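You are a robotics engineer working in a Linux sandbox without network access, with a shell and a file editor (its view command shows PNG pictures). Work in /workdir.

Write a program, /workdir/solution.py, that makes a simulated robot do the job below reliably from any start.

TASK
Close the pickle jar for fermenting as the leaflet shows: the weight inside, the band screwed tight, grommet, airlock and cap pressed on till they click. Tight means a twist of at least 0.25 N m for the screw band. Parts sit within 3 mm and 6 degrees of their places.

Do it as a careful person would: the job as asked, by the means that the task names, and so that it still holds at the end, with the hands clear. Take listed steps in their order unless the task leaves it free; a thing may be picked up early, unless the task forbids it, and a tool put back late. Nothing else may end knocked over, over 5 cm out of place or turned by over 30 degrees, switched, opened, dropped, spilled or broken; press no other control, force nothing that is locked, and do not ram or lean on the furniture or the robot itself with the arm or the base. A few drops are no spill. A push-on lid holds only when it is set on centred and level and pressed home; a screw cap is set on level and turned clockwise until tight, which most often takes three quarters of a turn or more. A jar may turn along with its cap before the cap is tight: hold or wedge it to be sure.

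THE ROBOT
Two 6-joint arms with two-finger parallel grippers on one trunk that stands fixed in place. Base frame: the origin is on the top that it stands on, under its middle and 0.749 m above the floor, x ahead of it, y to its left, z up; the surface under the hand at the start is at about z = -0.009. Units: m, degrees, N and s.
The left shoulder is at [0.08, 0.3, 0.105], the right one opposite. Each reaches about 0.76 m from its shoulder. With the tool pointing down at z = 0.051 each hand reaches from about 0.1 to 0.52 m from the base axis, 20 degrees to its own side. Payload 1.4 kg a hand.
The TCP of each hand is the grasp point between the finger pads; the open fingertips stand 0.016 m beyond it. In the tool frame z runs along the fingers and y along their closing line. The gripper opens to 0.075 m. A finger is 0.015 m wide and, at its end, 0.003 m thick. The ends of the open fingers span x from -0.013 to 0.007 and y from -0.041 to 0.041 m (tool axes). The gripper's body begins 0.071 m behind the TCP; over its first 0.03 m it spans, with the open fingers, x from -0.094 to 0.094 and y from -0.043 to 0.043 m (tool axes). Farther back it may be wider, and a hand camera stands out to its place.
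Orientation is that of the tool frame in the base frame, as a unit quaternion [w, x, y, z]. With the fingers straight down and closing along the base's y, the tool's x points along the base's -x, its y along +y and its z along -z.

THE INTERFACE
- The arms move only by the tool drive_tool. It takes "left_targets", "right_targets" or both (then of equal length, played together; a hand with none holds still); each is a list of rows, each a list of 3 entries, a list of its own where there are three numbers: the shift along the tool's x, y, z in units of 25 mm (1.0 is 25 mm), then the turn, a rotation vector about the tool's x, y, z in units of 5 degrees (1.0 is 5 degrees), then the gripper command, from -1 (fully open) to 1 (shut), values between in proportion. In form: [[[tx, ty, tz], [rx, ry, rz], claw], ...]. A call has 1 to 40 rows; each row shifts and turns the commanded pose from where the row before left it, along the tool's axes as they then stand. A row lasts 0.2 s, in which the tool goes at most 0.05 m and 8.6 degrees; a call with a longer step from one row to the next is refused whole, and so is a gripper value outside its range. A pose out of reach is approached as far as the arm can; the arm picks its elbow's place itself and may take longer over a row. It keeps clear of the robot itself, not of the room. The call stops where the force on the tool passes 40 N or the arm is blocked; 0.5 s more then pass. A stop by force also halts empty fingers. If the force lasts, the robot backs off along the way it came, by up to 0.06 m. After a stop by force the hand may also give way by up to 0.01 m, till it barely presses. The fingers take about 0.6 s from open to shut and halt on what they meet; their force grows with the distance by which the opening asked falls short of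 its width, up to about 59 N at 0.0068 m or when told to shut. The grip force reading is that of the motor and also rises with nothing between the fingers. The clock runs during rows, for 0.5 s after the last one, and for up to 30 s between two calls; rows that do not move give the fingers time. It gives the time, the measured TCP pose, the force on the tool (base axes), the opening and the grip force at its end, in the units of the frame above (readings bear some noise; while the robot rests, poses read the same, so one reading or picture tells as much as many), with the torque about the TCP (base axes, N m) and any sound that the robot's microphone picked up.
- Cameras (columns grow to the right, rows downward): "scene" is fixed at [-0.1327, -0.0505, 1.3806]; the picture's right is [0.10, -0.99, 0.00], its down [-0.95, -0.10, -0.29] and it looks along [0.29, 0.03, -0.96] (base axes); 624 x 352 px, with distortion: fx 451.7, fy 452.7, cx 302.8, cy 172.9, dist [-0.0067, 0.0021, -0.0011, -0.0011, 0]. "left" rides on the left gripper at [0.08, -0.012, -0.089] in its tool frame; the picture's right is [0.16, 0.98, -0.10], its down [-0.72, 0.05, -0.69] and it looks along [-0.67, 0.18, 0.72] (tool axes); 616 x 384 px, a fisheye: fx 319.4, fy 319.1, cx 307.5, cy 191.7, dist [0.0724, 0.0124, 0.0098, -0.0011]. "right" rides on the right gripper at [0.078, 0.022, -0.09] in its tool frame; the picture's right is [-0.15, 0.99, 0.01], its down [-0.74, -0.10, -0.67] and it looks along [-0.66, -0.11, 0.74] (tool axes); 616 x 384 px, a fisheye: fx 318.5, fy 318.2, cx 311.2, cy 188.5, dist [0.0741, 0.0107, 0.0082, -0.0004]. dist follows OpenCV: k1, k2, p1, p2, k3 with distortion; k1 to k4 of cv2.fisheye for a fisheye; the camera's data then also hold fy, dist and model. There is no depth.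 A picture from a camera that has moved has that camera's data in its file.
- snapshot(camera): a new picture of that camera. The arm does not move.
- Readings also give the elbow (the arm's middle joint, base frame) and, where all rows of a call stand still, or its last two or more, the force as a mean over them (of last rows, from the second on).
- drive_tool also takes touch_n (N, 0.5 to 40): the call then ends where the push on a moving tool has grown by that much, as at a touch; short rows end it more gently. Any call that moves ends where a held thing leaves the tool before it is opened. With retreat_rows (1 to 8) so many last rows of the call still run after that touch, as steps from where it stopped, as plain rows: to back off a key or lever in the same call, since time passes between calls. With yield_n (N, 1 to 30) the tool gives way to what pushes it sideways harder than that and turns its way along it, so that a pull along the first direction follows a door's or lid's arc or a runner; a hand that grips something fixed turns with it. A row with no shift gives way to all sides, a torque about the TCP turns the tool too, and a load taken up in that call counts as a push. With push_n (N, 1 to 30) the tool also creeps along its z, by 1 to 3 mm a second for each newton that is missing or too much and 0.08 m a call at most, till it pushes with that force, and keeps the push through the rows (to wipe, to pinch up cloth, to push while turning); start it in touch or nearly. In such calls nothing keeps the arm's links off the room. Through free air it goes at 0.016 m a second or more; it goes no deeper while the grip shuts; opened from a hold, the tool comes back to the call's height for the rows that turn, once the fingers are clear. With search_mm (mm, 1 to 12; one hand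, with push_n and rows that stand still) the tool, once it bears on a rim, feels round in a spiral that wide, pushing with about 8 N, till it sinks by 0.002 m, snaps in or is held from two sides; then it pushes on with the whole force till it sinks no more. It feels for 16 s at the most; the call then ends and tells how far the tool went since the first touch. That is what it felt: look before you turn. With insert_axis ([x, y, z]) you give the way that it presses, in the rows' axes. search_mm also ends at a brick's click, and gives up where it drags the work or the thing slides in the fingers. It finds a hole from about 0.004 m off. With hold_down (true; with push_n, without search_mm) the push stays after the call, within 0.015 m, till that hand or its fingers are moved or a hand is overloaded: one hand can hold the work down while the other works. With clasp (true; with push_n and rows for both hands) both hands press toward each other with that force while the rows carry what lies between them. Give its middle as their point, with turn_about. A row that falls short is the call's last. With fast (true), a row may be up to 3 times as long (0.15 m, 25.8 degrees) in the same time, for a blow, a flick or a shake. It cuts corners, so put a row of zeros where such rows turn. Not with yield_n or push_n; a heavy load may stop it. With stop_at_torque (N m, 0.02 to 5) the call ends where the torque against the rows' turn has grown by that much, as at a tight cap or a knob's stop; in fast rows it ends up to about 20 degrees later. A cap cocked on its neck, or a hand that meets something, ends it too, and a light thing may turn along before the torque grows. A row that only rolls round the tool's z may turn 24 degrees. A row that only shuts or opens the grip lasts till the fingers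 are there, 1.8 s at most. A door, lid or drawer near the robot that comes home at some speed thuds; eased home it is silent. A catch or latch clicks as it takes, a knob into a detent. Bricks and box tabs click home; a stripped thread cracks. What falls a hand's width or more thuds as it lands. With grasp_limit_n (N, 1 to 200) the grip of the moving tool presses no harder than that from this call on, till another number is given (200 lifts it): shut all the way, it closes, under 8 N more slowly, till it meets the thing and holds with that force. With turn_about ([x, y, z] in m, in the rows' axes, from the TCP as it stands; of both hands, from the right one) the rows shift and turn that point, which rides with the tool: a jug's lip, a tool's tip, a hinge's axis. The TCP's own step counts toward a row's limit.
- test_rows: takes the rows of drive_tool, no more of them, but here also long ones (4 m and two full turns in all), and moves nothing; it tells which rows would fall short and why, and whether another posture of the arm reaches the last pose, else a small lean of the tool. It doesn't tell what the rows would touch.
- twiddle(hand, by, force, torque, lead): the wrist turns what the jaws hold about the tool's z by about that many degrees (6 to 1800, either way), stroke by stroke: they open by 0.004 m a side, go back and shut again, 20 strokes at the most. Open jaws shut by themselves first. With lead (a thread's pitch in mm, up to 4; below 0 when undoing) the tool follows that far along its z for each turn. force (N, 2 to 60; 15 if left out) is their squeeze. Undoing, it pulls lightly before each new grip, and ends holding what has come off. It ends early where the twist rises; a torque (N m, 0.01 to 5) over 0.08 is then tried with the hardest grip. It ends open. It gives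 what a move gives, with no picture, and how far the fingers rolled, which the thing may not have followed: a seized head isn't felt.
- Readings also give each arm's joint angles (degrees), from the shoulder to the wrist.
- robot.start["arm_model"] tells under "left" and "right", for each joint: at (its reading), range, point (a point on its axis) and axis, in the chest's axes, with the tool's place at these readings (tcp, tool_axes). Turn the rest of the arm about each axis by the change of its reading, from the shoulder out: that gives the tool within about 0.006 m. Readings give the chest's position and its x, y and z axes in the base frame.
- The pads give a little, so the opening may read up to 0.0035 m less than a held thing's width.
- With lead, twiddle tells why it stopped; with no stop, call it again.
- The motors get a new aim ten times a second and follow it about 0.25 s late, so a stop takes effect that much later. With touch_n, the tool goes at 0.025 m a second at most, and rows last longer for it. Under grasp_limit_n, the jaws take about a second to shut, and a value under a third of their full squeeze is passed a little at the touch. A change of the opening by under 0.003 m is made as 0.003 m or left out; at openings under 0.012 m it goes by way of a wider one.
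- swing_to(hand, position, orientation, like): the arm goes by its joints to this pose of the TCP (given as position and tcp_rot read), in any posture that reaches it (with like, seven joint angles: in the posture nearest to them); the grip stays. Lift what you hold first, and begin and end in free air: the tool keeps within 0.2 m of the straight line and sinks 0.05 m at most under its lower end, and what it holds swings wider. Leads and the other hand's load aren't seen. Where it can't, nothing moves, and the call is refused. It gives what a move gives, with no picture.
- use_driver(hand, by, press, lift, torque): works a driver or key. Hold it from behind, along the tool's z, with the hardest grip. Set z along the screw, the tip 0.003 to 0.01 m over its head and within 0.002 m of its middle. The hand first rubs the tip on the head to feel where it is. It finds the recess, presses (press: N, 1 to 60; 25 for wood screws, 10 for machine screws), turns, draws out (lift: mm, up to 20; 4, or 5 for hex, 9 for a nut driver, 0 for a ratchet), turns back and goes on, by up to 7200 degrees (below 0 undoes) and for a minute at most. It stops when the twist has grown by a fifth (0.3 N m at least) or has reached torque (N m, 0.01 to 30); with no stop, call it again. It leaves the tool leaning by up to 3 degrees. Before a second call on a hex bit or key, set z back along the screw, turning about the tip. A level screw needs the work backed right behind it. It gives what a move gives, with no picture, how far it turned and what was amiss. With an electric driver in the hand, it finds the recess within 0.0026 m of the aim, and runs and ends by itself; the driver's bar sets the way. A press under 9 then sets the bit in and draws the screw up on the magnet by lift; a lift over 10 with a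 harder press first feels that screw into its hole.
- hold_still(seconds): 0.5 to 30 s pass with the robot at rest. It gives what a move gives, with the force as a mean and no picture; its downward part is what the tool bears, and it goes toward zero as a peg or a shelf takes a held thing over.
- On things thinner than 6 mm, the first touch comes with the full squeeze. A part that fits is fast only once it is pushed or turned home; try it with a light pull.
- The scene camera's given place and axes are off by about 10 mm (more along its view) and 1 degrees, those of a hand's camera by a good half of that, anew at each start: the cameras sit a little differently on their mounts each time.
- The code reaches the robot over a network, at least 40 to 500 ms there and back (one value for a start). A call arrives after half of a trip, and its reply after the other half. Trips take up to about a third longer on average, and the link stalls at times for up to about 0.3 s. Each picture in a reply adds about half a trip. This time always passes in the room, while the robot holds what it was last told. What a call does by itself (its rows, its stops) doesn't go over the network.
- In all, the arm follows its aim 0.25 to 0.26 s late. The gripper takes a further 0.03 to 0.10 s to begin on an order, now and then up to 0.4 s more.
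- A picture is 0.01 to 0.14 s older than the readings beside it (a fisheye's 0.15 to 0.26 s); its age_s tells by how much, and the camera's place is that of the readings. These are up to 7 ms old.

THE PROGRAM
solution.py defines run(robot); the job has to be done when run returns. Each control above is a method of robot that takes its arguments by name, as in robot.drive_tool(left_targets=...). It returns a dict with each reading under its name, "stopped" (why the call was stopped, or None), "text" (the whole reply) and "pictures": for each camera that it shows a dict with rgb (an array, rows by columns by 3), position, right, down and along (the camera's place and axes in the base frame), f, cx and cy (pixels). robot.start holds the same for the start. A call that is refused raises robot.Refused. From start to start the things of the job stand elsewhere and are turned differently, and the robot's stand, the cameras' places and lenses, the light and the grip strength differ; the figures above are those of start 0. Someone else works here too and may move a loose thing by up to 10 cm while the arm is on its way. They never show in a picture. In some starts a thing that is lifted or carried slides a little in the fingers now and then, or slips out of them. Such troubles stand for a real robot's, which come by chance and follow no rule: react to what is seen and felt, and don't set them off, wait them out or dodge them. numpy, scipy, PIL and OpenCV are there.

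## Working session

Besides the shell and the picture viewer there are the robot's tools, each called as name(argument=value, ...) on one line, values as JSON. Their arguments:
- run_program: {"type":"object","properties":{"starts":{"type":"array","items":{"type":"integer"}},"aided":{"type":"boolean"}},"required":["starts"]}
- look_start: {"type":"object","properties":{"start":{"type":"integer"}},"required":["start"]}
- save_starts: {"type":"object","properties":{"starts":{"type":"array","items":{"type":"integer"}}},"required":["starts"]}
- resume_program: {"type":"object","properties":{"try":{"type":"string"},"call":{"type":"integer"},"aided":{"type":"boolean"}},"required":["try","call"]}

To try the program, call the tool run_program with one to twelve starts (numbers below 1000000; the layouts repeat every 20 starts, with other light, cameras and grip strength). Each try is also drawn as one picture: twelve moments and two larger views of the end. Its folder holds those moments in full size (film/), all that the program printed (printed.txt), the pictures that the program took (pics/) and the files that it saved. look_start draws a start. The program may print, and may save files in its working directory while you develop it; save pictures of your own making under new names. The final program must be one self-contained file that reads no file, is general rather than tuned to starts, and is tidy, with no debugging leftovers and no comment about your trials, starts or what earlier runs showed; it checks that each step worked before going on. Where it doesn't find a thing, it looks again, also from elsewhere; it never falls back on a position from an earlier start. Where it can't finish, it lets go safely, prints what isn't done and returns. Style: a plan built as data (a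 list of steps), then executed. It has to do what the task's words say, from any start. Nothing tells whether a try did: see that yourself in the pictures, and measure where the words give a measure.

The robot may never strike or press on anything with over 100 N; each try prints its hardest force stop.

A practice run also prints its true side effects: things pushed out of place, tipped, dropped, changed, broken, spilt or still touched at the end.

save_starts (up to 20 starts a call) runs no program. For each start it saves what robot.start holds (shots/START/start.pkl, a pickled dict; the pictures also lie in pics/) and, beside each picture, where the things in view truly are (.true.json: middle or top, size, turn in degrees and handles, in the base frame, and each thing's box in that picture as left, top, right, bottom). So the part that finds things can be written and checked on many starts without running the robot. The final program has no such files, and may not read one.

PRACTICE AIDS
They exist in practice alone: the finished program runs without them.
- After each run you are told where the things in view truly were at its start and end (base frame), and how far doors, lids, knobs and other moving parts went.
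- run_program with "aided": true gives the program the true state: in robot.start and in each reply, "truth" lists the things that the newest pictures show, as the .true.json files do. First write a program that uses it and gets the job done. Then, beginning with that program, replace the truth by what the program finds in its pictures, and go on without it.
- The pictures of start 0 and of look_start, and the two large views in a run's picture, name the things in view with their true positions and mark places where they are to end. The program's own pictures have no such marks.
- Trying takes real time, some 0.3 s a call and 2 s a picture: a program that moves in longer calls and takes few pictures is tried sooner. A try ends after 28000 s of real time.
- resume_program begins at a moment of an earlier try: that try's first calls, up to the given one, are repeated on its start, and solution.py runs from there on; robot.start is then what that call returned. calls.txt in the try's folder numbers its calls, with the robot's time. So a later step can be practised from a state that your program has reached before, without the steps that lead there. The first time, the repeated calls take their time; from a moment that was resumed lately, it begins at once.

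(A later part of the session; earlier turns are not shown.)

```bash
cd /workdir; cat src/s3_calib.py src/s4_world.py
```

```text
# ---------------------------------------------------------------- calibration

BOARD_SIZE = np.array([0.480, 0.280, 0.015])
WORK_AREA = np.array([[-0.16, -0.56], [0.72, 0.56]])
CUBE = grid([-1, 1], [-1, 1], [-1, 1])
PALM = grid([-0.090, 0.020], [-0.094, 0.094], [-0.100, -0.066])


class Chart:
    """A regular grid over the table top; its maps are indexed by x, then y."""

    def __init__(self, cell, area=WORK_AREA):
        self.cell = cell
        xs, ys = (np.arange(low, high, cell) for low, high in area.T)
        self.points = grid(xs, ys, [0]).reshape(len(xs), len(ys), 3).astype(np.float32)

    def offsets(self, reach):
        steps = spread(reach, self.cell)
        return grid(steps, steps, [0]).reshape(len(steps), len(steps), 3)

    def peaks(self, scores, count, apart):
        scores, points = scores.ravel().copy(), self.points.reshape(-1, 3)
        for _ in range(count):
            best = scores.argmax()
            yield points[best].astype(float), float(scores[best])
            scores[norm(points - points[best]) < apart] = -np.inf


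def filtered(values, kernel):
    return cv2.filter2D(values.astype(np.float32), -1, kernel.astype(np.float32), borderType=cv2.BORDER_CONSTANT)


class FixedCamera:
    """The scene camera, with the errors of its given place and axes."""
    SPREAD = np.repeat([12 * MM, DEG], 3)

    def __init__(self):
        self.errors, self.cast = np.zeros(6), np.zeros(3)

    def camera(self, given):
        return Pose(given.place + self.errors[:3], turn(self.errors[3:]) @ given.axes)


class ArmModel:
    """Links an arm's readings to its true pose.

    The errors are six joint offsets, a tilt and a shift of the base, and a turn of the hand's camera.
    """
    SPREAD = np.r_[np.radians([0.4, 1.0, 0.5, 2.5, 1.8, 1.8, 0.3, 1.3]), 9 * MM, 3 * MM, 3 * MM, [0.4 * DEG] * 3]

    def __init__(self, linkage, tool, view, opening):
        self.linkage = linkage
        self.tool_from_camera = tool.seen_from(view.given)
        self.mount = camera_mount(view, tool, opening)
        self.errors, self.cast = np.zeros(len(self.SPREAD)), np.zeros(3)

    @property
    def stand(self):
        tilt = turn(np.r_[self.errors[6:8], 0])
        return Pose(self.linkage.base - tilt @ self.linkage.base + self.errors[8:11], tilt)

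    @property
    def limits(self):
        """The least and the greatest readings of the joints at which their true angles are in range too."""
        return np.clip(self.linkage.limits.T - self.errors[:6], *self.linkage.limits.T)

    def slack(self, joints):
        """How far the nearest joint is from its limit."""
        low, high = self.limits
        return np.minimum(joints - low, high - joints).min(-1)

    def pose(self, joints):
        """The true tool pose for joint angles as they are read."""
        return self.stand.carrying(Pose(*self.linkage.pose(joints + self.errors[:6])))

    def joints(self, pose):
        """The joint angles that are read at a true tool pose."""
        local = pose.seen_from(self.stand)
        return self.linkage.joints(local.place, local.axes) - self.errors[:6]

    def true(self, reading):
        return self.pose(self.linkage.joints(reading.place, reading.axes))

    def camera_on(self, tool):
        return tool.carrying(Pose(np.zeros(3), turn(self.errors[11:]))).carrying(self.mount)

    def camera(self, given):
        return self.camera_on(self.true(given.carrying(self.tool_from_camera)))

    def skeleton(self, joints):
        """Places of foot, shoulder, elbow, the bend of the forearm, wrist pitch joint and wrist centre."""
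        shoulder, elbow, *wrist = self.linkage.skeleton(joints + self.errors[:6])
        bend = elbow + 0.055 * np.cross(unit(wrist[0] - elbow), heading(joints[..., 0] + np.pi / 2))
        return self.stand.to_world(np.stack([self.linkage.base + 0 * elbow, shoulder, elbow, bend, *wrist], -2))

    def bodies(self, joints, opening):
        """The corners of convex pieces that cover the arm."""
        tool, chain = self.pose(joints), self.skeleton(joints)
        links = [np.vstack([a + 0.04 * CUBE, b + 0.04 * CUBE]) for a, b in zip(chain, chain[1:])]
        stalk = np.vstack([chain[-1] + 0.01 * CUBE, tool.to_world(self.mount.place + 0.02 * CUBE)])
        return links + [stalk] + hand_bodies(tool, opening)

    def view(self, picture, opening):
        """A hand camera's picture, placed, with the hand itself masked."""
        view = View(picture, self)
        return view.without(*hand_bodies(self.true(view.given.carrying(self.tool_from_camera)), opening))


def hand_bodies(tool, opening):
    """The corners of the convex pieces that a gripper is made of."""
    pieces = [on_finger(np.vstack(pair), side, opening)
              for side in (1, -1) for pair in zip(FINGER_SECTIONS, FINGER_SECTIONS[1:])]
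    return [tool.to_world(corners) for corners in [PALM] + pieces]


def spot_board(views):
    """A rough pose of the board: the rectangle of its size that is warmer in colour than what is round it."""
    chart, warmth, found = Chart(5 * MM), 0, []
    for view in views:
        seen, shown = sample(view.warmth, view.project(chart.points)), view.sees(chart.points)
        warmth += shown * np.clip(seen - blurred(seen * shown, 8) / (blurred(shown, 8) + 1e-6), -0.1, 0.1)
    for axes in about(UP, np.arange(-180, 0, 2) * DEG):
        inside = -box_distance((chart.offsets(0.32) @ axes)[..., :2], BOARD_SIZE[:2] / 2)
        kernel = np.sign(inside) * (abs(inside) < 0.035)
        scores = filtered(warmth, kernel / np.where(kernel > 0, (kernel > 0).sum(), (kernel < 0).sum()))
        found += [Pose(place, axes, score) for place, score in chart.peaks(scores, 1, 0)]
    return best_of(found)


def board_outline(view, board):
    """The four sides of the board's silhouette, in the board's axes."""
    eye, half = board.to_own(view.eye), BOARD_SIZE / 2
    sides = []
    for out in heading(np.arange(4) * np.pi / 2):
        run = np.cross(UP, out)
        middle = out * half - (BOARD_SIZE[2] - 2 * MM) * (dot(eye - out * half, out) > 0) * UP
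        sides.append([middle - run * (half - 0.015), middle + run * (half - 0.015)])
    return np.array(sides)


def board_sightings(view, board, reach):
    """Where a view shows the board's outline: points of the board, their pixels, normals and weights."""
    outline = Wire(board_outline(view, board), 8 * MM)
    pixels, normals = view.trace(*outline.edges(view, board))
    if reach > 4:
        steps = np.arange(-reach, reach + 1.0)
        lines = pixels[:, None] + steps[:, None] * normals[:, None]
        inner, outer = lines - 3 * normals[:, None], lines + 3 * normals[:, None]
        drop = np.tanh(6 * (sample(view.warmth, inner) - sample(view.warmth, outer)))
        merit = drop * sample(view.clear, inner) * sample(view.clear, outer) * np.exp(-0.3 * (steps / reach) ** 2)
        offsets, weights = steps[merit.argmax(1)], merit.max(1) > 0.4
    else:
        offsets, weights = view.nearest_edges(pixels, normals, reach)
    return outline.points, pixels + along(offsets, normals), normals * weights[:, None]


def calibrate(views, board):
    """Adjusts the errors of arms and cameras till all views agree on the level board, and returns its pose."""
    sources = list(dict.fromkeys(view.source for view in views))
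    cuts = np.cumsum([len(source.SPREAD) for source in sources])

    def adopt(state):
        *errors, shift = np.split(state, cuts)
        for source, values in zip(sources, errors):
            source.errors = values * source.SPREAD
        for view in views:
            view.place()
        return Pose(board.place + shift[:3] * [0.05, 0.05, 0.02], about(UP, shift[3] * 4 * DEG) @ board.axes)

    def misfit(state, sightings, tolerance):
        pose = adopt(state)
        misses = np.concatenate([dot(view.project(pose.to_world(points)) - pixels, normals)
                                 for view, (points, pixels, normals) in zip(views, sightings)]) / tolerance
        return np.r_[state, 0.5 * np.sign(misses) * np.sqrt(np.log1p(misses ** 2))]

    state = np.zeros(cuts[-1] + 4)
    for reach in (60, 40, 20, 10, 5, 3, 2):
        pose = adopt(state)
        sightings = [board_sightings(view, pose, reach) for view in views]
        state = least_squares(misfit, state, args=(sightings, 0.4 * reach), method='lm', ftol=1e-3).x
    return adopt(state)


def anchor(view, board):
    """Takes up the play that calibration leaves, by nudging one view's camera on to the board's outline."""
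    camera = Pose(view.eye, view.axes)
    outline = Wire(camera.to_own(board.to_world(board_outline(view, board))), 8 * MM)
    camera = camera.carrying(camera.seen_from(fit([view], outline, camera, MM, 0.3 * DEG, (6, 4, 3, 2))))
    view.eye, view.axes = camera.place, camera.axes


def balance_colours(views, board):
    """Takes the tone midway between board and table as each camera's neutral."""
    spots = grid(spread(0.30, 0.01), spread(0.19, 0.01), [0])
    beyond = box_distance(spots[:, :2], BOARD_SIZE[:2] / 2)
    patches = [board.to_world(spots[beyond < -0.01]), board.to_world(spots[beyond > 0.015] - BOARD_SIZE * UP)]
    for source in {view.source for view in views}:
        tones = [np.vstack([sample(view.tones, view.project(patch[view.sees(patch) > 0.9]))
                            for view in views if view.source is source]) for patch in patches]
        source.cast = np.mean([np.median(tone, 0) for tone in tones if len(tone)], 0)

# ---------------------------------------------------------------- the things of the job

# In the tool's axes: the middle of the fingers' ends, and their lowest corner when the hand is pitched.
PINCH, FINGERTIP = np.array([(0, 0, 11), (6, 0, 17)]) * MM
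PINCH_HEIGHT = 7.5 * MM


@dataclass(frozen=True)
class Grip:
    """How a part is held. tip is the fingertips' height over its foot, offset their distance from its axis."""
    tip: float
    width: float
    opening: float
    force: float
    offset: float = 0.0

    @property
    def height(self):
        return self.tip + PINCH_HEIGHT

    @property
    def play(self):
        """How far the part is likely to tilt across and about the fingers' closing line, and about its axis."""
        return np.array([3 if self.offset else 0.4, 0.7, 0.1]) * DEG


@dataclass(eq=False)
class Part:
    """A part: colour is its range of redness, blueness and lightness; it can lie at the inclinations rests."""
    name: str
    shape: Turned
    colour: list
    rests: tuple
    grip: Grip
    seat: float = 0.0
    proof: float = 0.3

    def likeness(self, views, pose):
        """The share of the part that shows its colour in the views, if it is at a pose."""
        core = [view.project(pose.to_world(self.shape.core)) for view in views]
        shown = np.array([sample(view.clear, pixels) for view, pixels in zip(views, core)])
        alike = np.array([view.likeness(pixels, self.colour) for view, pixels in zip(views, core)])
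        return (shown * alike).sum() / (shown.sum() + 1)


JAR = Part('jar', Turned.from_millimetres(
    [(0, 0), (39, 0), (39, 82), (22, 100), (0, 100)], [(22.5, 100), (42.2, 82), (42, 1.5)],
    [(27.2, 108, 27.2, 124), (42, 8, 42.3, 82), (39, 82, 22.5, 100), (42.2, 82, 26, 106), (39.1, 8, 39.1, 82)]),
    [(-0.15, 0.12), (-0.9, -0.24), (-0.9, 0.4)], (0,), Grip(0.106, 0.054, 0.075, 200), proof=0.13)
WEIGHT = Part('glass weight', Turned.from_millimetres(
    [(0, 0), (21.3, 0), (21.3, 10), (7, 10), (7, 23), (0, 23)], [(21.3, 10), (21.1, 0.4), (6.9, 23.2), (7, 10.5)],
    [(21.4, 0, 21.4, 10), (7, 10, 7, 23)]),
    [(-0.32, -0.09), (-0.2, 0.06), (-0.6, 0.4)], (0, 138), Grip(0.013, 0.014, 0.034, 30), seat=0.098, proof=0.14)
RING = Part('sealing ring', Turned.from_millimetres(
    [(20.1, 0), (23, 0), (23, 5), (27.1, 5), (27.1, 8), (20.1, 8)],
    [(27.1, 8), (20.1, 8), (27.1, 5), (20.1, 0), (23, 0)], [(27.1, 5, 27.1, 8)]),
    [(0.25, 1.5), (-1.1, 0.5), (-0.7, 0.7)], (0, 180), Grip(0.0035, 0.007, 0.024, 20, 0.0236), seat=0.119)
LID = Part('vented lid', Turned.from_millimetres(
    [(6.9, 6), (16.5, 6), (16.5, 0), (19.2, 0), (19.2, 6), (27.1, 6), (27.1, 9), (6.9, 9)],
    [(27.1, 9), (6.9, 9), (27.1, 6), (6.9, 6), (19.2, 0), (16.5, 0)], [(27.1, 6, 27.1, 9)]),
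    [(-0.18, 0.08), (-0.08, 0.28), (-0.15, 1.2)], (0, 180), Grip(0.005, 0.054, 0.074, 25), seat=0.121)
BAND = Part('screw band', Turned.from_millimetres(
    [(28, 0), (30.7, 0), (30.4, 20), (22.1, 20), (22.1, 17.5), (28, 17.5)],
    [(30.3, 20), (22.1, 20), (22.1, 17.5), (30.7, 0), (28, 0)], [(30.8, 0, 30.8, 20)]),
    [(0.03, 0.55), (-2.8, -0.3), (-0.9, 0.7)], (0, 90, 180), Grip(0.007, 0.061, 0.075, 200), seat=0.112)
GROMMET = Part('grommet', Turned.from_millimetres(
    [(4.5, 0), (6.1, 0), (6.1, 6), (10.6, 6), (10.6, 14), (4.5, 14)],
    [(10.6, 14), (10.6, 6.3), (6.1, 0), (4.5, 14), (4.5, 0)], [(10.6, 6, 10.6, 14), (6.1, 0, 6.1, 6)]),
    [(-0.2, 0.2), (-0.25, 0.3), (-3.0, -0.6)], (0, 52, 90, 180), Grip(0.0085, 0.022, 0.042, 12), seat=0.124, proof=0.22)
AIRLOCK = Part('airlock', Turned.from_millimetres(
    [(0, 13.5), (15, 13.5), (15, 58), (0, 58)], [(16, 59), (13, 58.6), (16, 13.3), (4.2, 0)],
    [(16, 13, 16, 59), (4.2, 0, 4.2, 13)]),
    [(-0.11, 0.05), (-0.06, 0.2), (-0.55, 0.3)], (0, 90, 180), Grip(0.028, 0.032, 0.054, 40), seat=0.125, proof=0.14)
FLOAT = Part('airlock float', Turned.from_millimetres(
    [(0, 27), (7.5, 27), (7.5, 0), (10.4, 0), (10.4, 30), (0, 30)], [(10.4, 30), (10.3, 0), (7.5, 0)],
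    [(10.3, 0, 10.4, 30)]),
    [(-2.2, -0.12), (0.18, 1.4), (-1.5, 0.6)], (0, 90, 180), Grip(0.022, 0.021, 0.042, 15), seat=0.149, proof=0.2)
CAP = Part('airlock cap', Turned.from_millimetres(
    [(0, 9), (16.5, 9), (16.5, 0), (19.3, 0), (19.3, 12), (0, 12)], [(19.3, 12), (19.1, 0), (16.5, 0), (16.5, 9)],
    [(19.2, 0, 19.3, 12)]),
    [(0.3, 3.0), (-1.8, 1.6), (-0.9, 0.7)], (0, 90, 180), Grip(0.004, 0.039, 0.060, 30), seat=0.175)
PARTS = [JAR, BAND, LID, RING, CAP, FLOAT, WEIGHT, GROMMET, AIRLOCK]

SOCKET, SOCKET_SIZE = np.array([0.12, 0.05, 0.0]), np.array([0.016, 0.016, 0.017])
LEAFLET_FACE = np.array([(-0.21, 0, 0.004), (0.21, 0, 0.004), (0.21, 0.149, 0.267), (-0.21, 0.149, 0.267)])
LEAFLET_BOX, LEAFLET_NORMAL = np.array([0.21, 0.097, 0.267]), np.array([0, -0.866, 0.5])
# The robot's fixed pieces as boxes (middle, half size): the plate under each arm, and the camera's mast.
FOOT_PLATE = np.array([0.04, 0.104, 0.021])
MAST = np.array([[(0, 0, 0), (0.056, 0.033, 0.045)], [(0, 0, 0), (0.033, 0.056, 0.045)],
                 [(0, 0, 0), (0.042, 0.038, 0.1)], [(-0.013, 0, 0.12), (0.026, 0.018, 0.02)],
                 [(-0.031, 0, 0.17), (0.03, 0.018, 0.03)], [(-0.097, 0, 0.35), (0.074, 0.018, 0.15)]])


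def stack(parts):
    """One body made of parts in their places on the jar."""
    return Turned([section + [0, part.seat] for part in parts for section in part.shape.sections],
                  np.vstack([part.shape.rims + [0, part.seat] for part in parts]),
                  np.vstack([part.shape.walls + [0, part.seat] for part in parts]))


def spot_leaflet(views, board):
    """The pose of the leaflet, which stands on the table behind the board."""
    face = Wire(list(zip(LEAFLET_FACE, np.roll(LEAFLET_FACE, 1, 0))), 0.02)
    places = board.to_world(grid(spread(0.45, 0.008), np.arange(0.12, 0.35, 0.008), [0])) * FLAT
    views = [copy(view) for view in views]
    for view in views:
        width = 0.006 / view.pixel_size(view.eye * FLAT)
        view.soft_grain = blurred(view.grain, width) - blurred(view.grain, 3 * width)
    found = [pose for axes in about(UP, spread(14, 2) * DEG) @ board.axes
             for pose in best_shifts(views, face, Pose((board.place - BOARD_SIZE) * UP, axes), places, 2)]
    return best_of(fit(views, face, pose, [0.02, 0.02, MM], [1e-3, 1e-3, 3 * DEG], (8, 5, 3, 2))
                   for pose in sorted(found, key=lambda pose: -pose.support)[:8])


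class World:
    """What is known of the table: board, leaflet, where the parts are and which of them are on the jar."""

    def __init__(self, views, arms):
        self.board = calibrate(views, spot_board(views))
        self.fixtures = [(arm.model.stand.to_world(arm.model.linkage.base), FOOT_PLATE) for arm in arms] + list(MAST)
        for view in views:
            anchor(view, self.board)
        balance_colours(views, self.board)
        self.table = self.board.place[2] - BOARD_SIZE[2]
        self.leaflet = spot_leaflet(views, self.board)
        self.poses, self.fitted = {}, []

    def note(self, part, pose, strictness=1.0):
        """Keeps a pose of a part if the pictures bear it out, and tells whether they do."""
        if pose.support > strictness * part.proof:
            self.poses[part] = pose
        return self.poses.get(part) is pose

    def beyond_board(self, points):
        return box_distance(self.board.to_own(points)[..., :2], BOARD_SIZE[:2] / 2)

    def ground(self, points):
        return self.table + BOARD_SIZE[2] * (self.beyond_board(points) < 0)

    def shape(self, part):
        """The shape of a part; the jar's includes what has been fitted to it."""
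        return stack([JAR] + self.fitted) if part is JAR else part.shape

    def seat_shape(self, *added):
        """What shows best where the next part has to go: the parts that close the jar, or else the jar."""
        parts = self.fitted + list(added)
        if len(parts) > 1:
            return stack(parts[1:])
        return Turned(stack([JAR] + parts).sections, JAR.shape.rims, JAR.shape.walls)

    def seat_proof(self):
        return 0.25 if RING in self.fitted else JAR.proof

    def on_jar(self, point):
        if JAR not in self.poses:
            return False
        offset = point - self.poses[JAR].place
        return norm(offset * FLAT) < 0.035 and offset[2] > 0.08

    def room(self, points, radii, ignore=(), low=False):
        """The least gap between sets of spheres and the things on the table. If low, they may skim the ground."""
        on_board, on_leaflet = self.board.to_own(points), self.leaflet.to_own(points)
        over_board, over_table = on_board[..., 2] - radii, points[..., 2] - self.table - radii
        if low:
            over_board, over_table = 3 * (over_board + 2 * MM), 3 * (over_table + 2 * MM)
        ground = np.minimum(over_table, np.maximum(over_board, self.beyond_board(points) - radii - 2 * MM))
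        leaflet = np.maximum(box_distance(on_leaflet - LEAFLET_BOX * LEFT, LEAFLET_BOX), on_leaflet @ LEAFLET_NORMAL)
        neighbours = np.maximum(WORK_AREA[1, 1] - abs(points[..., 1]), points[..., 2] - LEAFLET_BOX[2])
        wall = 2 * LEAFLET_BOX[1] - on_leaflet[..., 1]
        gaps = [leaflet - 8 * MM, neighbours, wall - 0.015, box_distance(on_board - SOCKET, SOCKET_SIZE)]
        gaps += [box_distance(points - middle, half) for middle, half in self.fixtures]
        gaps += [self.shape(part).distance(pose.to_own(points)) for part, pose in self.poses.items()
                 if part not in ignore]
        return np.minimum(np.min(gaps, 0) - radii, ground).min(-1)

    def resting(self, shape, spot, axis):
        """The pose of a shape that is lowered on to the ground with its middle over a spot."""
        pose = Pose(spot - shape.middle * axis, frame(axis))
        hull = pose.to_world(shape.hull)
        hull = np.vstack([hull, (hull + np.roll(hull, 4, 0)) / 2, (hull + np.roll(hull, 6, 0)) / 2])
        return Pose(pose.place + (self.ground(hull) - hull[:, 2]).max() * UP, pose.axes)

    def ways_to_rest(self, part, spot):
        """Poses in which a part could lie with its middle near a spot, the upright one first."""
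        if part is AIRLOCK and norm(self.board.to_own(spot)[:2] - SOCKET[:2]) < 0.015:
            return [upright(self.board.to_world(SOCKET) + 4 * MM * UP)]
        if part is not JAR and self.on_jar(spot):
            return [Pose(spot - part.shape.middle * axis, frame(axis)) for axis in inclined((0, 8, 17, 30), 30)]
        axes = inclined(part.rests, 15)
        if abs(self.beyond_board(spot)) < part.shape.radius + 5 * MM:
            out = unit(self.beyond_board(spot + MM * np.eye(3)) - self.beyond_board(spot))
            tipped = about(np.cross(UP, out), np.arange(8, 60, 8) * DEG)
            axes = np.vstack([axes] + [tipped @ axis for axis in axes if abs(axis[2]) > 0.99])
        return [self.resting(part.shape, spot, axis) for axis in axes]

    def likely_spots(self, views, part):
        """Places where the views show a patch of a part's colour and size, or its top rim."""
        chart, shape = Chart(2 * MM), part.shape
        offsets = chart.offsets(shape.radius + 0.014)
        reach, (rim_radius, rim_height) = norm(offsets), shape.rims[0]
        inside = (reach < shape.radius) & (reach > shape.sections[0][:, 0].min() - 3 * MM)
        outside = (reach > shape.radius + 4 * MM) & (reach < shape.radius + 0.014)
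        rim = abs(reach - rim_radius) < 2 * MM
        ground = chart.points + along(blurred(self.ground(chart.points), 3), UP)
        body_height = rim_height if part in (JAR, AIRLOCK) else min(rim_height, 0.015)
        colour = grain = weight = 0
        for view in views:
            pixels = view.project(ground + rim_height * UP)
            shown = sample(view.clear, pixels) * np.minimum(1, MM / view.pixel_size(ground + rim_height * UP))
            colour += shown * view.likeness(view.project(ground + body_height * UP), part.colour)
            grain += along(shown, grain_of(sample(view.image, pixels)))
            weight += shown
        colour, grain = colour / (weight + 0.3), along(1 / (weight + 0.3), grain)
        patch = filtered(colour, inside / inside.sum())
        circle = sum(filtered(grain[..., i], rim * wave(2 * bearing(offsets))) for i, wave in enumerate((np.cos, np.sin)))
        spots = [self.board.to_world(SOCKET) * FLAT] if part is AIRLOCK else []
        for scores in (circle * patch, patch - filtered(colour, outside / outside.sum()), circle):
            spots += [spot for spot, _ in chart.peaks(scores, 2, 2 * shape.radius)
                      if all(norm(spot - other) > 6 * MM for other in spots)]
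        return spots

    def match(self, views, part, guesses, reach, benefit=0.0):
        """The best fit of a part near any of the guesses, of which the first is the likeliest.

        Its support counts both edges and colour; benefit is the share of it that a wrong colour leaves.
        """
        shape, middle = self.shape(part), guesses[0].at(part.shape.middle)
        views = [view for view in views if view.sees(guesses[0].to_world(shape.core)).mean() > 0.4]
        views = sorted(views, key=lambda view: view.pixel_size(middle))[:5]
        if not views:
            return Pose(guesses[0].place, guesses[0].axes)
        steps = spread(reach, max(reach / 9, 2 * views[0].pixel_size(middle)))
        shifts = grid(steps, steps, [-3 * MM, 0, 3 * MM])
        first, *others = (best_shifts(views, shape, guess, shifts, 1)[0] for guess in guesses)
        wide = round(np.clip(2 * MM / views[0].pixel_size(middle), 3, 5))
        found = [fit(views, shape, first, [2 * MM, 2 * MM, MM], 3 * DEG, (3, 2, 2), shape.middle)]
        found += [fit(views, shape, start, 3 * MM, 7 * DEG, (wide, wide - 1, 2, 2, 2), shape.middle)
                  for start in sorted(others, key=lambda pose: -pose.support)[:6]]
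        for pose in found:
            pose.support *= min(1, benefit + 1.5 * part.likeness(views, pose))
            pose.support *= 1 if pose is found[0] else 0.8 + 0.12 * pose.axis[2]
        return best_of(found)

    def right_way_round(self, views, part, pose, expected):
        """A pose or its end-for-end twin, whichever explains the views better; in doubt, that with the expected axis."""
        if part in (JAR, WEIGHT, AIRLOCK) or self.on_jar(pose.place):
            return pose
        shape = part.shape
        twin = pose.turned(about(pose.axes[:, 0], np.pi), pose.at(shape.walls[0, :, 1].mean()))
        twin = fit(views, shape, twin, 3 * MM, 3 * DEG, (3, 2, 2), shape.middle)
        twin.support = pose.support

        def merit(each):
            shade = hollowness(views, shape, each) if part is FLOAT else 0
            return evidence(views, shape, each) + 40 * shade + each.axis @ expected

        return max(pose, twin, key=merit)

    def search(self, views, part):
        """The best match of a part anywhere on the table that other things do not hide."""
        others = [pose.to_world(self.shape(other).hull) for other, pose in self.poses.items() if other is not part]
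        views = [view.without(*others) for view in views]
        fixed = [self.leaflet.to_world(LEAFLET_FACE)] + [middle + half * CUBE for middle, half in self.fixtures]
        open_views = [view.without(*fixed, *view.arms) for view in views]
        pose = best_of(self.match(views, part, self.ways_to_rest(part, spot), 0.012)
                       for spot in self.likely_spots(open_views, part))
        pose = best_of([pose, self.match(views, part, self.ways_to_rest(part, pose.at(part.shape.middle) * FLAT), 6 * MM)])
        return self.right_way_round(views, part, pose, 3 * UP)
```

```bash
cd /workdir; cat src/s5_arm.py src/s6_cell.py
```

```text
# ---------------------------------------------------------------- moving an arm

class Setback(Exception):
    """An attempt went wrong in a way that another attempt may put right."""


class Link:
    """The robot's controls. Counts how often push fits were heard to snap home, and to pop out again."""

    def __init__(self, robot):
        self.robot, self.snaps, self.pops = robot, 0, 0

    def call(self, control, **arguments):
        try:
            reply = getattr(self.robot, control)(**arguments)
        except self.robot.Refused as refusal:
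            raise Setback(f'{control} was refused: {refusal}') from refusal
        heard = str(reply.get('heard'))
        self.snaps += heard.count('snap')
        self.pops += heard.count('pop')
        return reply

    def picture(self, camera):
        return self.call('snapshot', camera=camera)['pictures'][camera]


def stepped(a, b, count):
    return [a + (b - a) * (i + 1) / count for i in range(count)]


class Arm:
    """One arm. The poses that it is given are true ones; its model turns them into commands."""
    WRIST_GIVE = np.array([0, 0, 0, 0.1, 0.1, 0])  # radians for each newton metre

    def __init__(self, link, side):
        self.link, self.side, self.sign = link, side, 1 if side == 'left' else -1
        start = link.robot.start
        self.note(start)
        linkage = Linkage(start['arm_model'][side], np.array(start['chest position']))
        self.model = ArmModel(linkage, self.reading, View(start['pictures'][side]), self.width)
        self.aim, self.trim, self.adrift, self.opening = self.reading, np.zeros(6), True, FULL_OPENING
        self.load = self.hold = self.dropped = None

    def note(self, reply):
        axes = Rotation.from_quat(np.roll(reply[f'{self.side}_tcp_rot'], -1)).as_matrix()
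        self.reading = Pose(np.array(reply[f'{self.side}_position']), axes)
        self.force = np.array(reply.get(f'{self.side}_mean force', reply[f'{self.side}_force']))
        self.moment = np.array(reply[f'{self.side}_moment'])
        self.width = reply[f'{self.side}_gripper_width']

    @property
    def joints(self):
        return self.model.linkage.joints(self.reading.place, self.reading.axes)

    @property
    def tool(self):
        return self.model.true(self.reading)

    @property
    def held(self):
        """Where the part in the hand is."""
        return self.tool.carrying(self.hold)

    def unloaded(self):
        """This arm as it would be with nothing in its hand."""
        arm = copy(self)
        arm.load = None
        return arm

    def slack(self, pose):
        return self.model.slack(self.model.joints(pose))

    def height_over(self, target):
        return (self.tool.place - target.place)[2]

    def bearing_to(self, point):
        return bearing(point - self.model.linkage.base)

    def look(self):
        return self.model.view(self.link.picture(self.side), self.width)

    def spheres(self, joints, opening):
        """Middles and radii of spheres that cover the hand, its load, the arm and, last of all, its foot."""
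        hand = [(*point, 0.029) for point in grid([-0.072, -0.040, -0.005], spread(0.072, 0.036), [-0.09])]
        hand += [(*self.model.mount.place, 0.026), (0.03, 0, -0.13, 0.02), (-0.044, 0, -0.125, 0.04)]
        for near, far in zip(FINGER_SECTIONS, FINGER_SECTIONS[1:]):
            for front, _, _, back in stepped(far, near, 4):
                radius = back[1] / 2
                hand += [(x, side * (opening / 2 + radius), front[2] - 1.5 * MM, radius)
                         for side in (1, -1) for x in np.linspace(front[0] + radius, back[0] - radius, 3)]
        if self.load:
            hull = self.load.shape.hull
            hand += [(*point, 0) for point in self.hold.to_world(np.vstack([hull, hull[::2] * [0.5, 0.5, 1]]))]
        hand, tool, chain = np.array(hand), self.model.pose(joints), self.model.skeleton(joints)
        shares = np.r_[5, 4.5, np.linspace(4, 3, 6), np.linspace(2, 1, 7), 0.5]
        links = np.maximum(0, 1 - abs(shares[:, None] - np.arange(6))) @ chain
        middles = tool.place[..., None, :] + hand[:, :3] @ np.swapaxes(tool.axes, -1, -2)
        return np.concatenate([middles, links], -2), np.r_[hand[:, 3], [0.045] * len(shares)]

    def own_room(self, joints, middles, radii):
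        """The least gap between the hand's spheres and the arm's own base and upper arm."""
        middles, radii = middles[:, radii < 0.045], radii[radii < 0.045]
        chain = self.model.skeleton(joints)[:, :, None]
        gaps = []
        for a, b, radius in ((chain[:, 0], chain[:, 1], 0.06), (chain[:, 1], chain[:, 2], 0.05)):
            share = np.clip(dot(middles - a, b - a) / dot(b - a, b - a), 0, 1)
            gaps.append(norm(middles - a - along(share, b - a)) - radius - radii)
        return np.min(gaps, (0, 2))

    def within_reach(self, pose):
        """A pose, pitched up about the foot of the load as far as the arm needs in order to reach it."""
        centre = pose.to_world(self.hold.place) if self.load else pose.place
        pitched = pose.turned(about(heading(self.model.joints(pose)[0] - np.pi / 2), np.arange(60) * DEG), centre)
        return pitched[np.argmax(self.slack(pitched) > DEG)]

    def posture(self, degrees):
        return np.radians(degrees) * [self.sign, 1, 1, 1, self.sign, self.sign]

    def raised(self, joints, height, reach):
        """A posture like the given one, with the tool at least that high and at most that far out."""
        tool = self.model.pose(joints)
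        out = (tool.place - self.model.linkage.base) * FLAT
        shift = max(0, height - tool.place[2]) * UP - max(0, norm(out) - reach) * heading(joints[0])
        tool = self.within_reach(tool.shifted(shift))
        return self.model.joints(tool) if shift.any() and self.slack(tool) > 0 else joints

    def path(self, postures):
        """Joint angles, one set for each row, that lead through the postures."""
        rows = []
        for a, b in zip(postures, postures[1:]):
            places, axes = self.model.linkage.pose(np.array([a] + stepped(a, b, 10)))
            turns = norm(turn_vector(np.swapaxes(axes[:-1], 1, 2) @ axes[1:]))
            count = 10 * max(norm(np.diff(places, axis=0)).max() / 0.025, turns.max() / (7 * DEG))
            rows += stepped(a, b, int(count + 0.99))
        return np.array(rows or postures[-1:])

    def drive(self, aims, **options):
        """Commands a series of poses as they are read. Returns why it stopped early, if it did."""
        claw = 1 - 2 * min(self.opening / FULL_OPENING, 1)
        for first in range(0, len(aims), 40):
            chunk = aims[first:first + 40]
            steps = [after.seen_from(before) for before, after in zip([self.aim] + chunk, chunk)]
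            rows = [[(step.place / 0.025).tolist(), (turn_vector(step.axes) / (5 * DEG)).tolist(), claw]
                    for step in steps]
            reply = self.link.call('drive_tool', **{f'{self.side}_targets': rows}, **options)
            self.note(reply)
            self.aim = chunk[-1]
            stop = reply['stopped'] or next((key for key in reply if 'out of reach' in key), '')
            if stop:
                self.aim, self.trim, self.adrift = self.reading, np.zeros(6), True
            if self.load and ('left the tool' in stop or self.width < 0.4 * self.load.grip.width):
                self.dropped, self.load = self.load, None
                raise Setback(f'the {self.dropped.name} slipped out of the fingers')
            if stop:
                return stop
        return None

    def command(self, target, push=0.0):
        """The aim for a true pose, allowing for how the wrist gives under a downward push."""
        joints = self.model.joints(target)
        levers = (self.model.pose(joints + 1e-4 * np.eye(6)).place - self.model.pose(joints).place)[:, 2] / 1e-4
        joints = np.clip(joints + self.trim - push * levers * self.WRIST_GIVE, *self.model.limits)
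        return Pose(*self.model.linkage.pose(joints))

    def line_to(self, aim, pace):
        step = aim.seen_from(self.aim)
        whole = np.r_[step.place, turn_vector(step.axes)]
        count = 1 + int(max(norm(whole[:3]) / pace, norm(whole[3:]) / (5 * DEG)))
        return [self.aim.carrying(Pose(way[:3], turn(way[3:]))) for way in stepped(0, whole, count)]

    def move(self, target, pace=0.012, push=0.0, **options):
        """Goes straight to a pose, by at most pace in each row."""
        target = self.within_reach(target)
        if self.slack(target) < -2 * DEG:
            raise Setback('a pose is out of reach')
        aims = self.line_to(self.command(target, push), pace)
        return self.drive(aims + aims[-1:] * 2, **options)

    def settle(self, target, tolerance=0.6 * MM, pace=0.012):
        """Goes to a pose in free air and takes out what the soft joints fall short by."""
        target = self.within_reach(target)
        for attempt in range(8):
            stop = self.move(target, pace)
            miss = self.tool.seen_from(target)
            if stop or norm(miss.place) > (0.003 if norm(self.force) > 13 else 0.018):
                raise Setback('the hand met something on its way')
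            if max(norm(miss.place), 0.025 * norm(turn_vector(miss.axes))) < max(tolerance, attempt * 0.3 * MM):
                return
            self.trim += 0.8 * (self.model.joints(target) - self.joints)
        raise Setback('the hand does not come to rest where it should')

    def lower(self, target, force, beyond):
        """Goes down to a pose, or a little beyond it, till a force or a click ends that. Returns the height left."""
        height, push, friction, snaps = self.height_over(target), 0.0, None, self.link.snaps
        while push < force and self.link.snaps == snaps and self.height_over(target) > -beyond:
            height -= 2 * MM if friction is None or height < 0.012 or push > 3 else 4 * MM
            aim, before = target.shifted(height * UP), self.tool
            if self.move(aim, push=push) or height < -0.05:
                break
            friction = min(self.force[2], 4.0) if friction is None else friction
            push = max(0.0, self.force[2] - friction)
            if push < 3 and self.height_over(before) < -0.7 * MM:
                centred = self.tool.shifted((aim.place - self.tool.place) * FLAT)
                self.trim += 0.6 * (self.model.joints(centred) - self.joints)
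        return self.height_over(target)

    def ease_off(self, target):
        """Rises over a pose till the hand barely pushes down, and returns where it then is."""
        for _ in range(5):
            if self.force[2] < 7:
                break
            self.move(target.shifted((self.height_over(target) - MM) * UP))
        return target.shifted(self.height_over(target) * UP)

    def follow(self, path):
        """Goes along a path of joint angles through free air. If it is stopped, it backs off and returns why."""
        if self.adrift:
            self.aim, self.adrift = self.reading, False
            quaternion = np.roll(Rotation.from_matrix(self.aim.axes).as_quat(), 1)
            with suppress(Setback):
                self.link.call('swing_to', hand=self.side, position=self.aim.place.tolist(), orientation=quaternion.tolist())
        self.trim = np.zeros(6)
        aims = Pose(*self.model.linkage.pose(path))
        stop = self.drive(self.line_to(aims[0], 0.04) + [aims[i] for i in [*range(1, len(path)), -1, -1]])
        if stop:
            self.drive(self.line_to(aims[max(0, norm(path - self.joints).argmin() - 3)], 0.012))
        return stop

    def set_fingers(self, opening, force=None):
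        self.opening = opening
        self.drive([self.aim] * 2, **({'grasp_limit_n': force} if force else {}))


# ---------------------------------------------------------------- planning and looking

# Joint angles of the left arm in degrees; the right arm mirrors them.
PARKED, ASIDE = (45, 114, -78, -1, 0, 0), (95, 80, -30, -3, 0, 0)
SURVEY = [(28, 106, -85, 0, -42, -83), (-15, 106, -85, 0, -42, -83), (-15, 110, -87, -7, 0, 0),
          (-52, 112, -88, -2, 0, 0), (-62, 106, -85, 0, 42, 83)]
YAWS = np.arange(-180, 180, 7.5) * DEG


class Workcell:
    """Both arms and the scene camera, with the moves and looks that every skill is made of."""

    def __init__(self, robot):
        self.link, self.scene_camera, self.world = Link(robot), FixedCamera(), None
        self.arms = [Arm(self.link, 'left'), Arm(self.link, 'right')]
        self.tours = dict.fromkeys(self.arms, 0)
        self.berth = 0.025  # what the robot wants kept free between its arms

    def other(self, arm):
        return self.arms[arm.side == 'left']

    def look(self, arm=None):
        """A view from an arm's camera, or from the scene camera."""
        view = arm.look() if arm else View(self.link.picture('scene'), self.scene_camera)
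        view.arms = [body for each in self.arms
                     for body in each.model.bodies(each.joints, each.width)[:2 if each is arm else None]]
        return view

    def room(self, arm, joints, opening=None, ignore=(), low=False, alone=False):
        """The least gap that an arm leaves at each of several postures; if alone, once the other arm is aside."""
        middles, radii = arm.spheres(joints, max(arm.width, arm.opening) if opening is None else opening)
        other = self.other(arm)
        others, other_radii = other.spheres(other.posture(ASIDE) if alone else other.joints, other.width)
        between = [((cdist(points, others) - other_radii).min(1) - radii).min() - self.berth for points in middles]
        things = self.world.room(middles[:, :-1], radii[:-1], ignore, low)
        return np.min([things, arm.own_room(joints, middles, radii), between], 0)

    def way_out(self, arm, joints):
        """Postures that lead up from a given one, each as far from everything as a short step can get."""
        postures, steps = [joints], 0.015 * inclined((0, 25, 50), 45)
        while len(postures) < 12 and self.room(arm, postures[-1][None]) < 0.03:
            tool = arm.model.pose(postures[-1])
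            options = np.array([arm.model.joints(arm.within_reach(tool.shifted(step))) for step in steps])
            postures.append(options[np.argmax(self.room(arm, options) - (arm.model.slack(options) < 0))])
        return postures

    def routes(self, arm, goal):
        """Yields paths of joint angles to a goal, the low and plain ones first."""
        for exits in (lambda joints: [joints], lambda joints: self.way_out(arm, joints)):
            leaving, arriving = exits(arm.joints), exits(goal)[::-1]
            ends = leaving[-1], arriving[0]
            lowest = min(arm.model.pose(joints).place[2] for joints in ends)
            for height, reach in [(-1, 1), *product(np.arange(lowest + 0.02, 0.39, 0.025), (1, 0.26, 0.2))]:
                raised = [arm.raised(joints, height, 1) for joints in ends]
                drawn_in = [arm.raised(joints, height, reach) for joints in ends]
                yield arm.path([*leaving, raised[0], *drawn_in, raised[1], *arriving])

    def route(self, arm, goal):
        """The first path to a goal that keeps well clear of everything, or else the clearest one, or None."""
        ends = np.array([arm.joints, goal])
        if not self.world:
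            return arm.path(ends)
        end_rooms, end_places = self.room(arm, ends) - MM, arm.model.pose(ends).place * FLAT
        best, best_lack = None, np.inf
        for path in self.routes(arm, goal):
            room, gone = self.room(arm, path), cdist(arm.model.pose(path).place * FLAT, end_places)
            lack = (np.minimum(0.015, (end_rooms + 0.3 * gone).min(1)) - room).max()
            if lack < 0:
                return path
            if lack < best_lack and room.min() > min(3 * MM, end_rooms.min() - 2 * MM):
                best, best_lack = path, lack
        return best

    def travel(self, arm, goal):
        """Moves an arm to a posture, after the other one if that is in the way."""
        if self.world and self.room(arm, goal[None]) < min(0.012, self.room(arm, goal[None], alone=True)):
            self.make_way(arm, goal)
        path = self.route(arm, goal)
        if path is None:
            self.make_way(arm, goal)
            path = self.route(arm, goal)
        self.pursue(arm, path)

    def make_way(self, arm, goal):
        """Parks the other arm, or leans it right aside if an arm has to work near its shoulder."""
        other, ends = self.other(arm), arm.model.pose(np.array([arm.joints, goal])).place
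        self.park(other, ASIDE if norm((ends - other.model.linkage.base) * FLAT).min() < 0.3 else PARKED)

    def park(self, arm, posture=PARKED):
        if min(abs(arm.posture(each) - arm.joints).max() for each in (posture, ASIDE)) > 5 * DEG:
            self.pursue(arm, self.route(arm, arm.posture(posture)))

    def pursue(self, arm, path):
        if path is None:
            raise Setback('there is no free way for the arm')
        if arm.follow(path):
            self.berth = min(self.berth + 0.015, 0.05)
            raise Setback('the arm was stopped on its way')

    def best_posture(self, arm, tools, costs, rate):
        """The index and the cost of the best of an array of tool poses; rate gives more costs for those in reach."""
        joints = arm.model.joints(tools)
        slack = arm.model.slack(joints)
        costs = costs + abs(joints[:, 4]) + 0.7 * abs(joints[:, 5]) + 3 * np.maximum(0, 8 * DEG - slack)
        usable = np.flatnonzero((slack > 2 * DEG) & np.isfinite(costs))
        if not len(usable):
            return 0, np.inf
        costs = costs[usable] + rate(tools[usable], joints[usable])
        return usable[costs.argmin()], costs.min()

    def watch(self, arm, point, beside=None):
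        """Aims an empty hand's camera at a point between its open fingers, across the view of the other hand."""
        yaws, pitches, distances = grid(YAWS[::2], np.arange(3, 45, 8) * DEG, np.arange(0.19, 0.4, 0.02)).T
        axes, eye = hand_axes(yaws, pitches), arm.model.mount.place
        rays = apply(axes, unit([0.018, 0, 0.03] - eye))
        tools = Pose(point - along(distances, rays) - apply(axes, eye), axes)
        other = self.other(arm)
        costs = 20 * distances
        if beside:
            costs += 4 * dot(rays, unit(point - other.model.camera_on(other.tool).place)) ** 2
        others, radii = other.spheres(other.joints, other.width)

        def rate(poses, joints):
            lines = point + along(np.arange(0.04, 0.18, 0.02)[:, None], unit(poses.place + apply(poses.axes, eye) - point))
            hidden = (cdist(lines.reshape(-1, 3), others) - radii).reshape(len(lines), len(joints), -1).min((0, 2))
            hidden = np.minimum(hidden, self.world.room(np.swapaxes(lines[1:], 0, 1), 0))
            cramped = self.room(arm, joints, FULL_OPENING) < 0.014
            return np.where(cramped, np.inf, 150 * np.maximum(0, 0.02 - hidden) + 0.2 * abs(joints - arm.joints).sum(1))

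        index, cost = self.best_posture(arm, tools, costs, rate)
        if np.isfinite(cost):
            arm.opening = FULL_OPENING
            self.travel(arm, arm.model.joints(tools[index]))
        return np.isfinite(cost)

    def tour(self, arm):
        """Views of the table from an empty hand, from somewhat different places each time."""
        views, veer = [], (0, 8, -7, 4)[self.tours[arm] % 4] * DEG * np.eye(6)[0]
        self.tours[arm] += 1
        arm.opening = 0.0
        for posture in SURVEY:
            with suppress(Setback):
                self.travel(arm, arm.posture(posture) + veer)
                views.append(self.look(arm))
        self.park(arm)
        return views

    def survey(self, _):
        """Looks over the table from many places, calibrates the arms and finds the parts."""
        self.world = None
        for arm in self.arms:
            arm.opening = 0.0
            arm.follow(arm.path([arm.joints, arm.raised(arm.joints, 0.2, 1), arm.raised(arm.joints, 0.27, 0.22),
                                 arm.posture(PARKED)]))
        views = [self.look()] + [view for arm in self.arms for view in self.tour(arm)]
        world = World(views, self.arms)
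        if sum(world.note(part, world.search(views, part)) for part in PARTS) < len(PARTS) - 2:
            raise Setback('too few of the parts were seen')
        self.world = world

    def find(self, part):
        """Looks for a part, first from where the cameras are and then from elsewhere."""
        self.world.poses.pop(part, None)
        views = [self.look(arm) for arm in (None, *self.arms)]
        for arm in self.arms:
            if self.world.note(part, self.world.search(views, part), 1.5):
                return
            views += [] if arm.load else self.tour(arm)
        if not self.world.note(part, self.world.search(views, part)):
            raise Setback(f'the {part.name} is nowhere to be seen')
```

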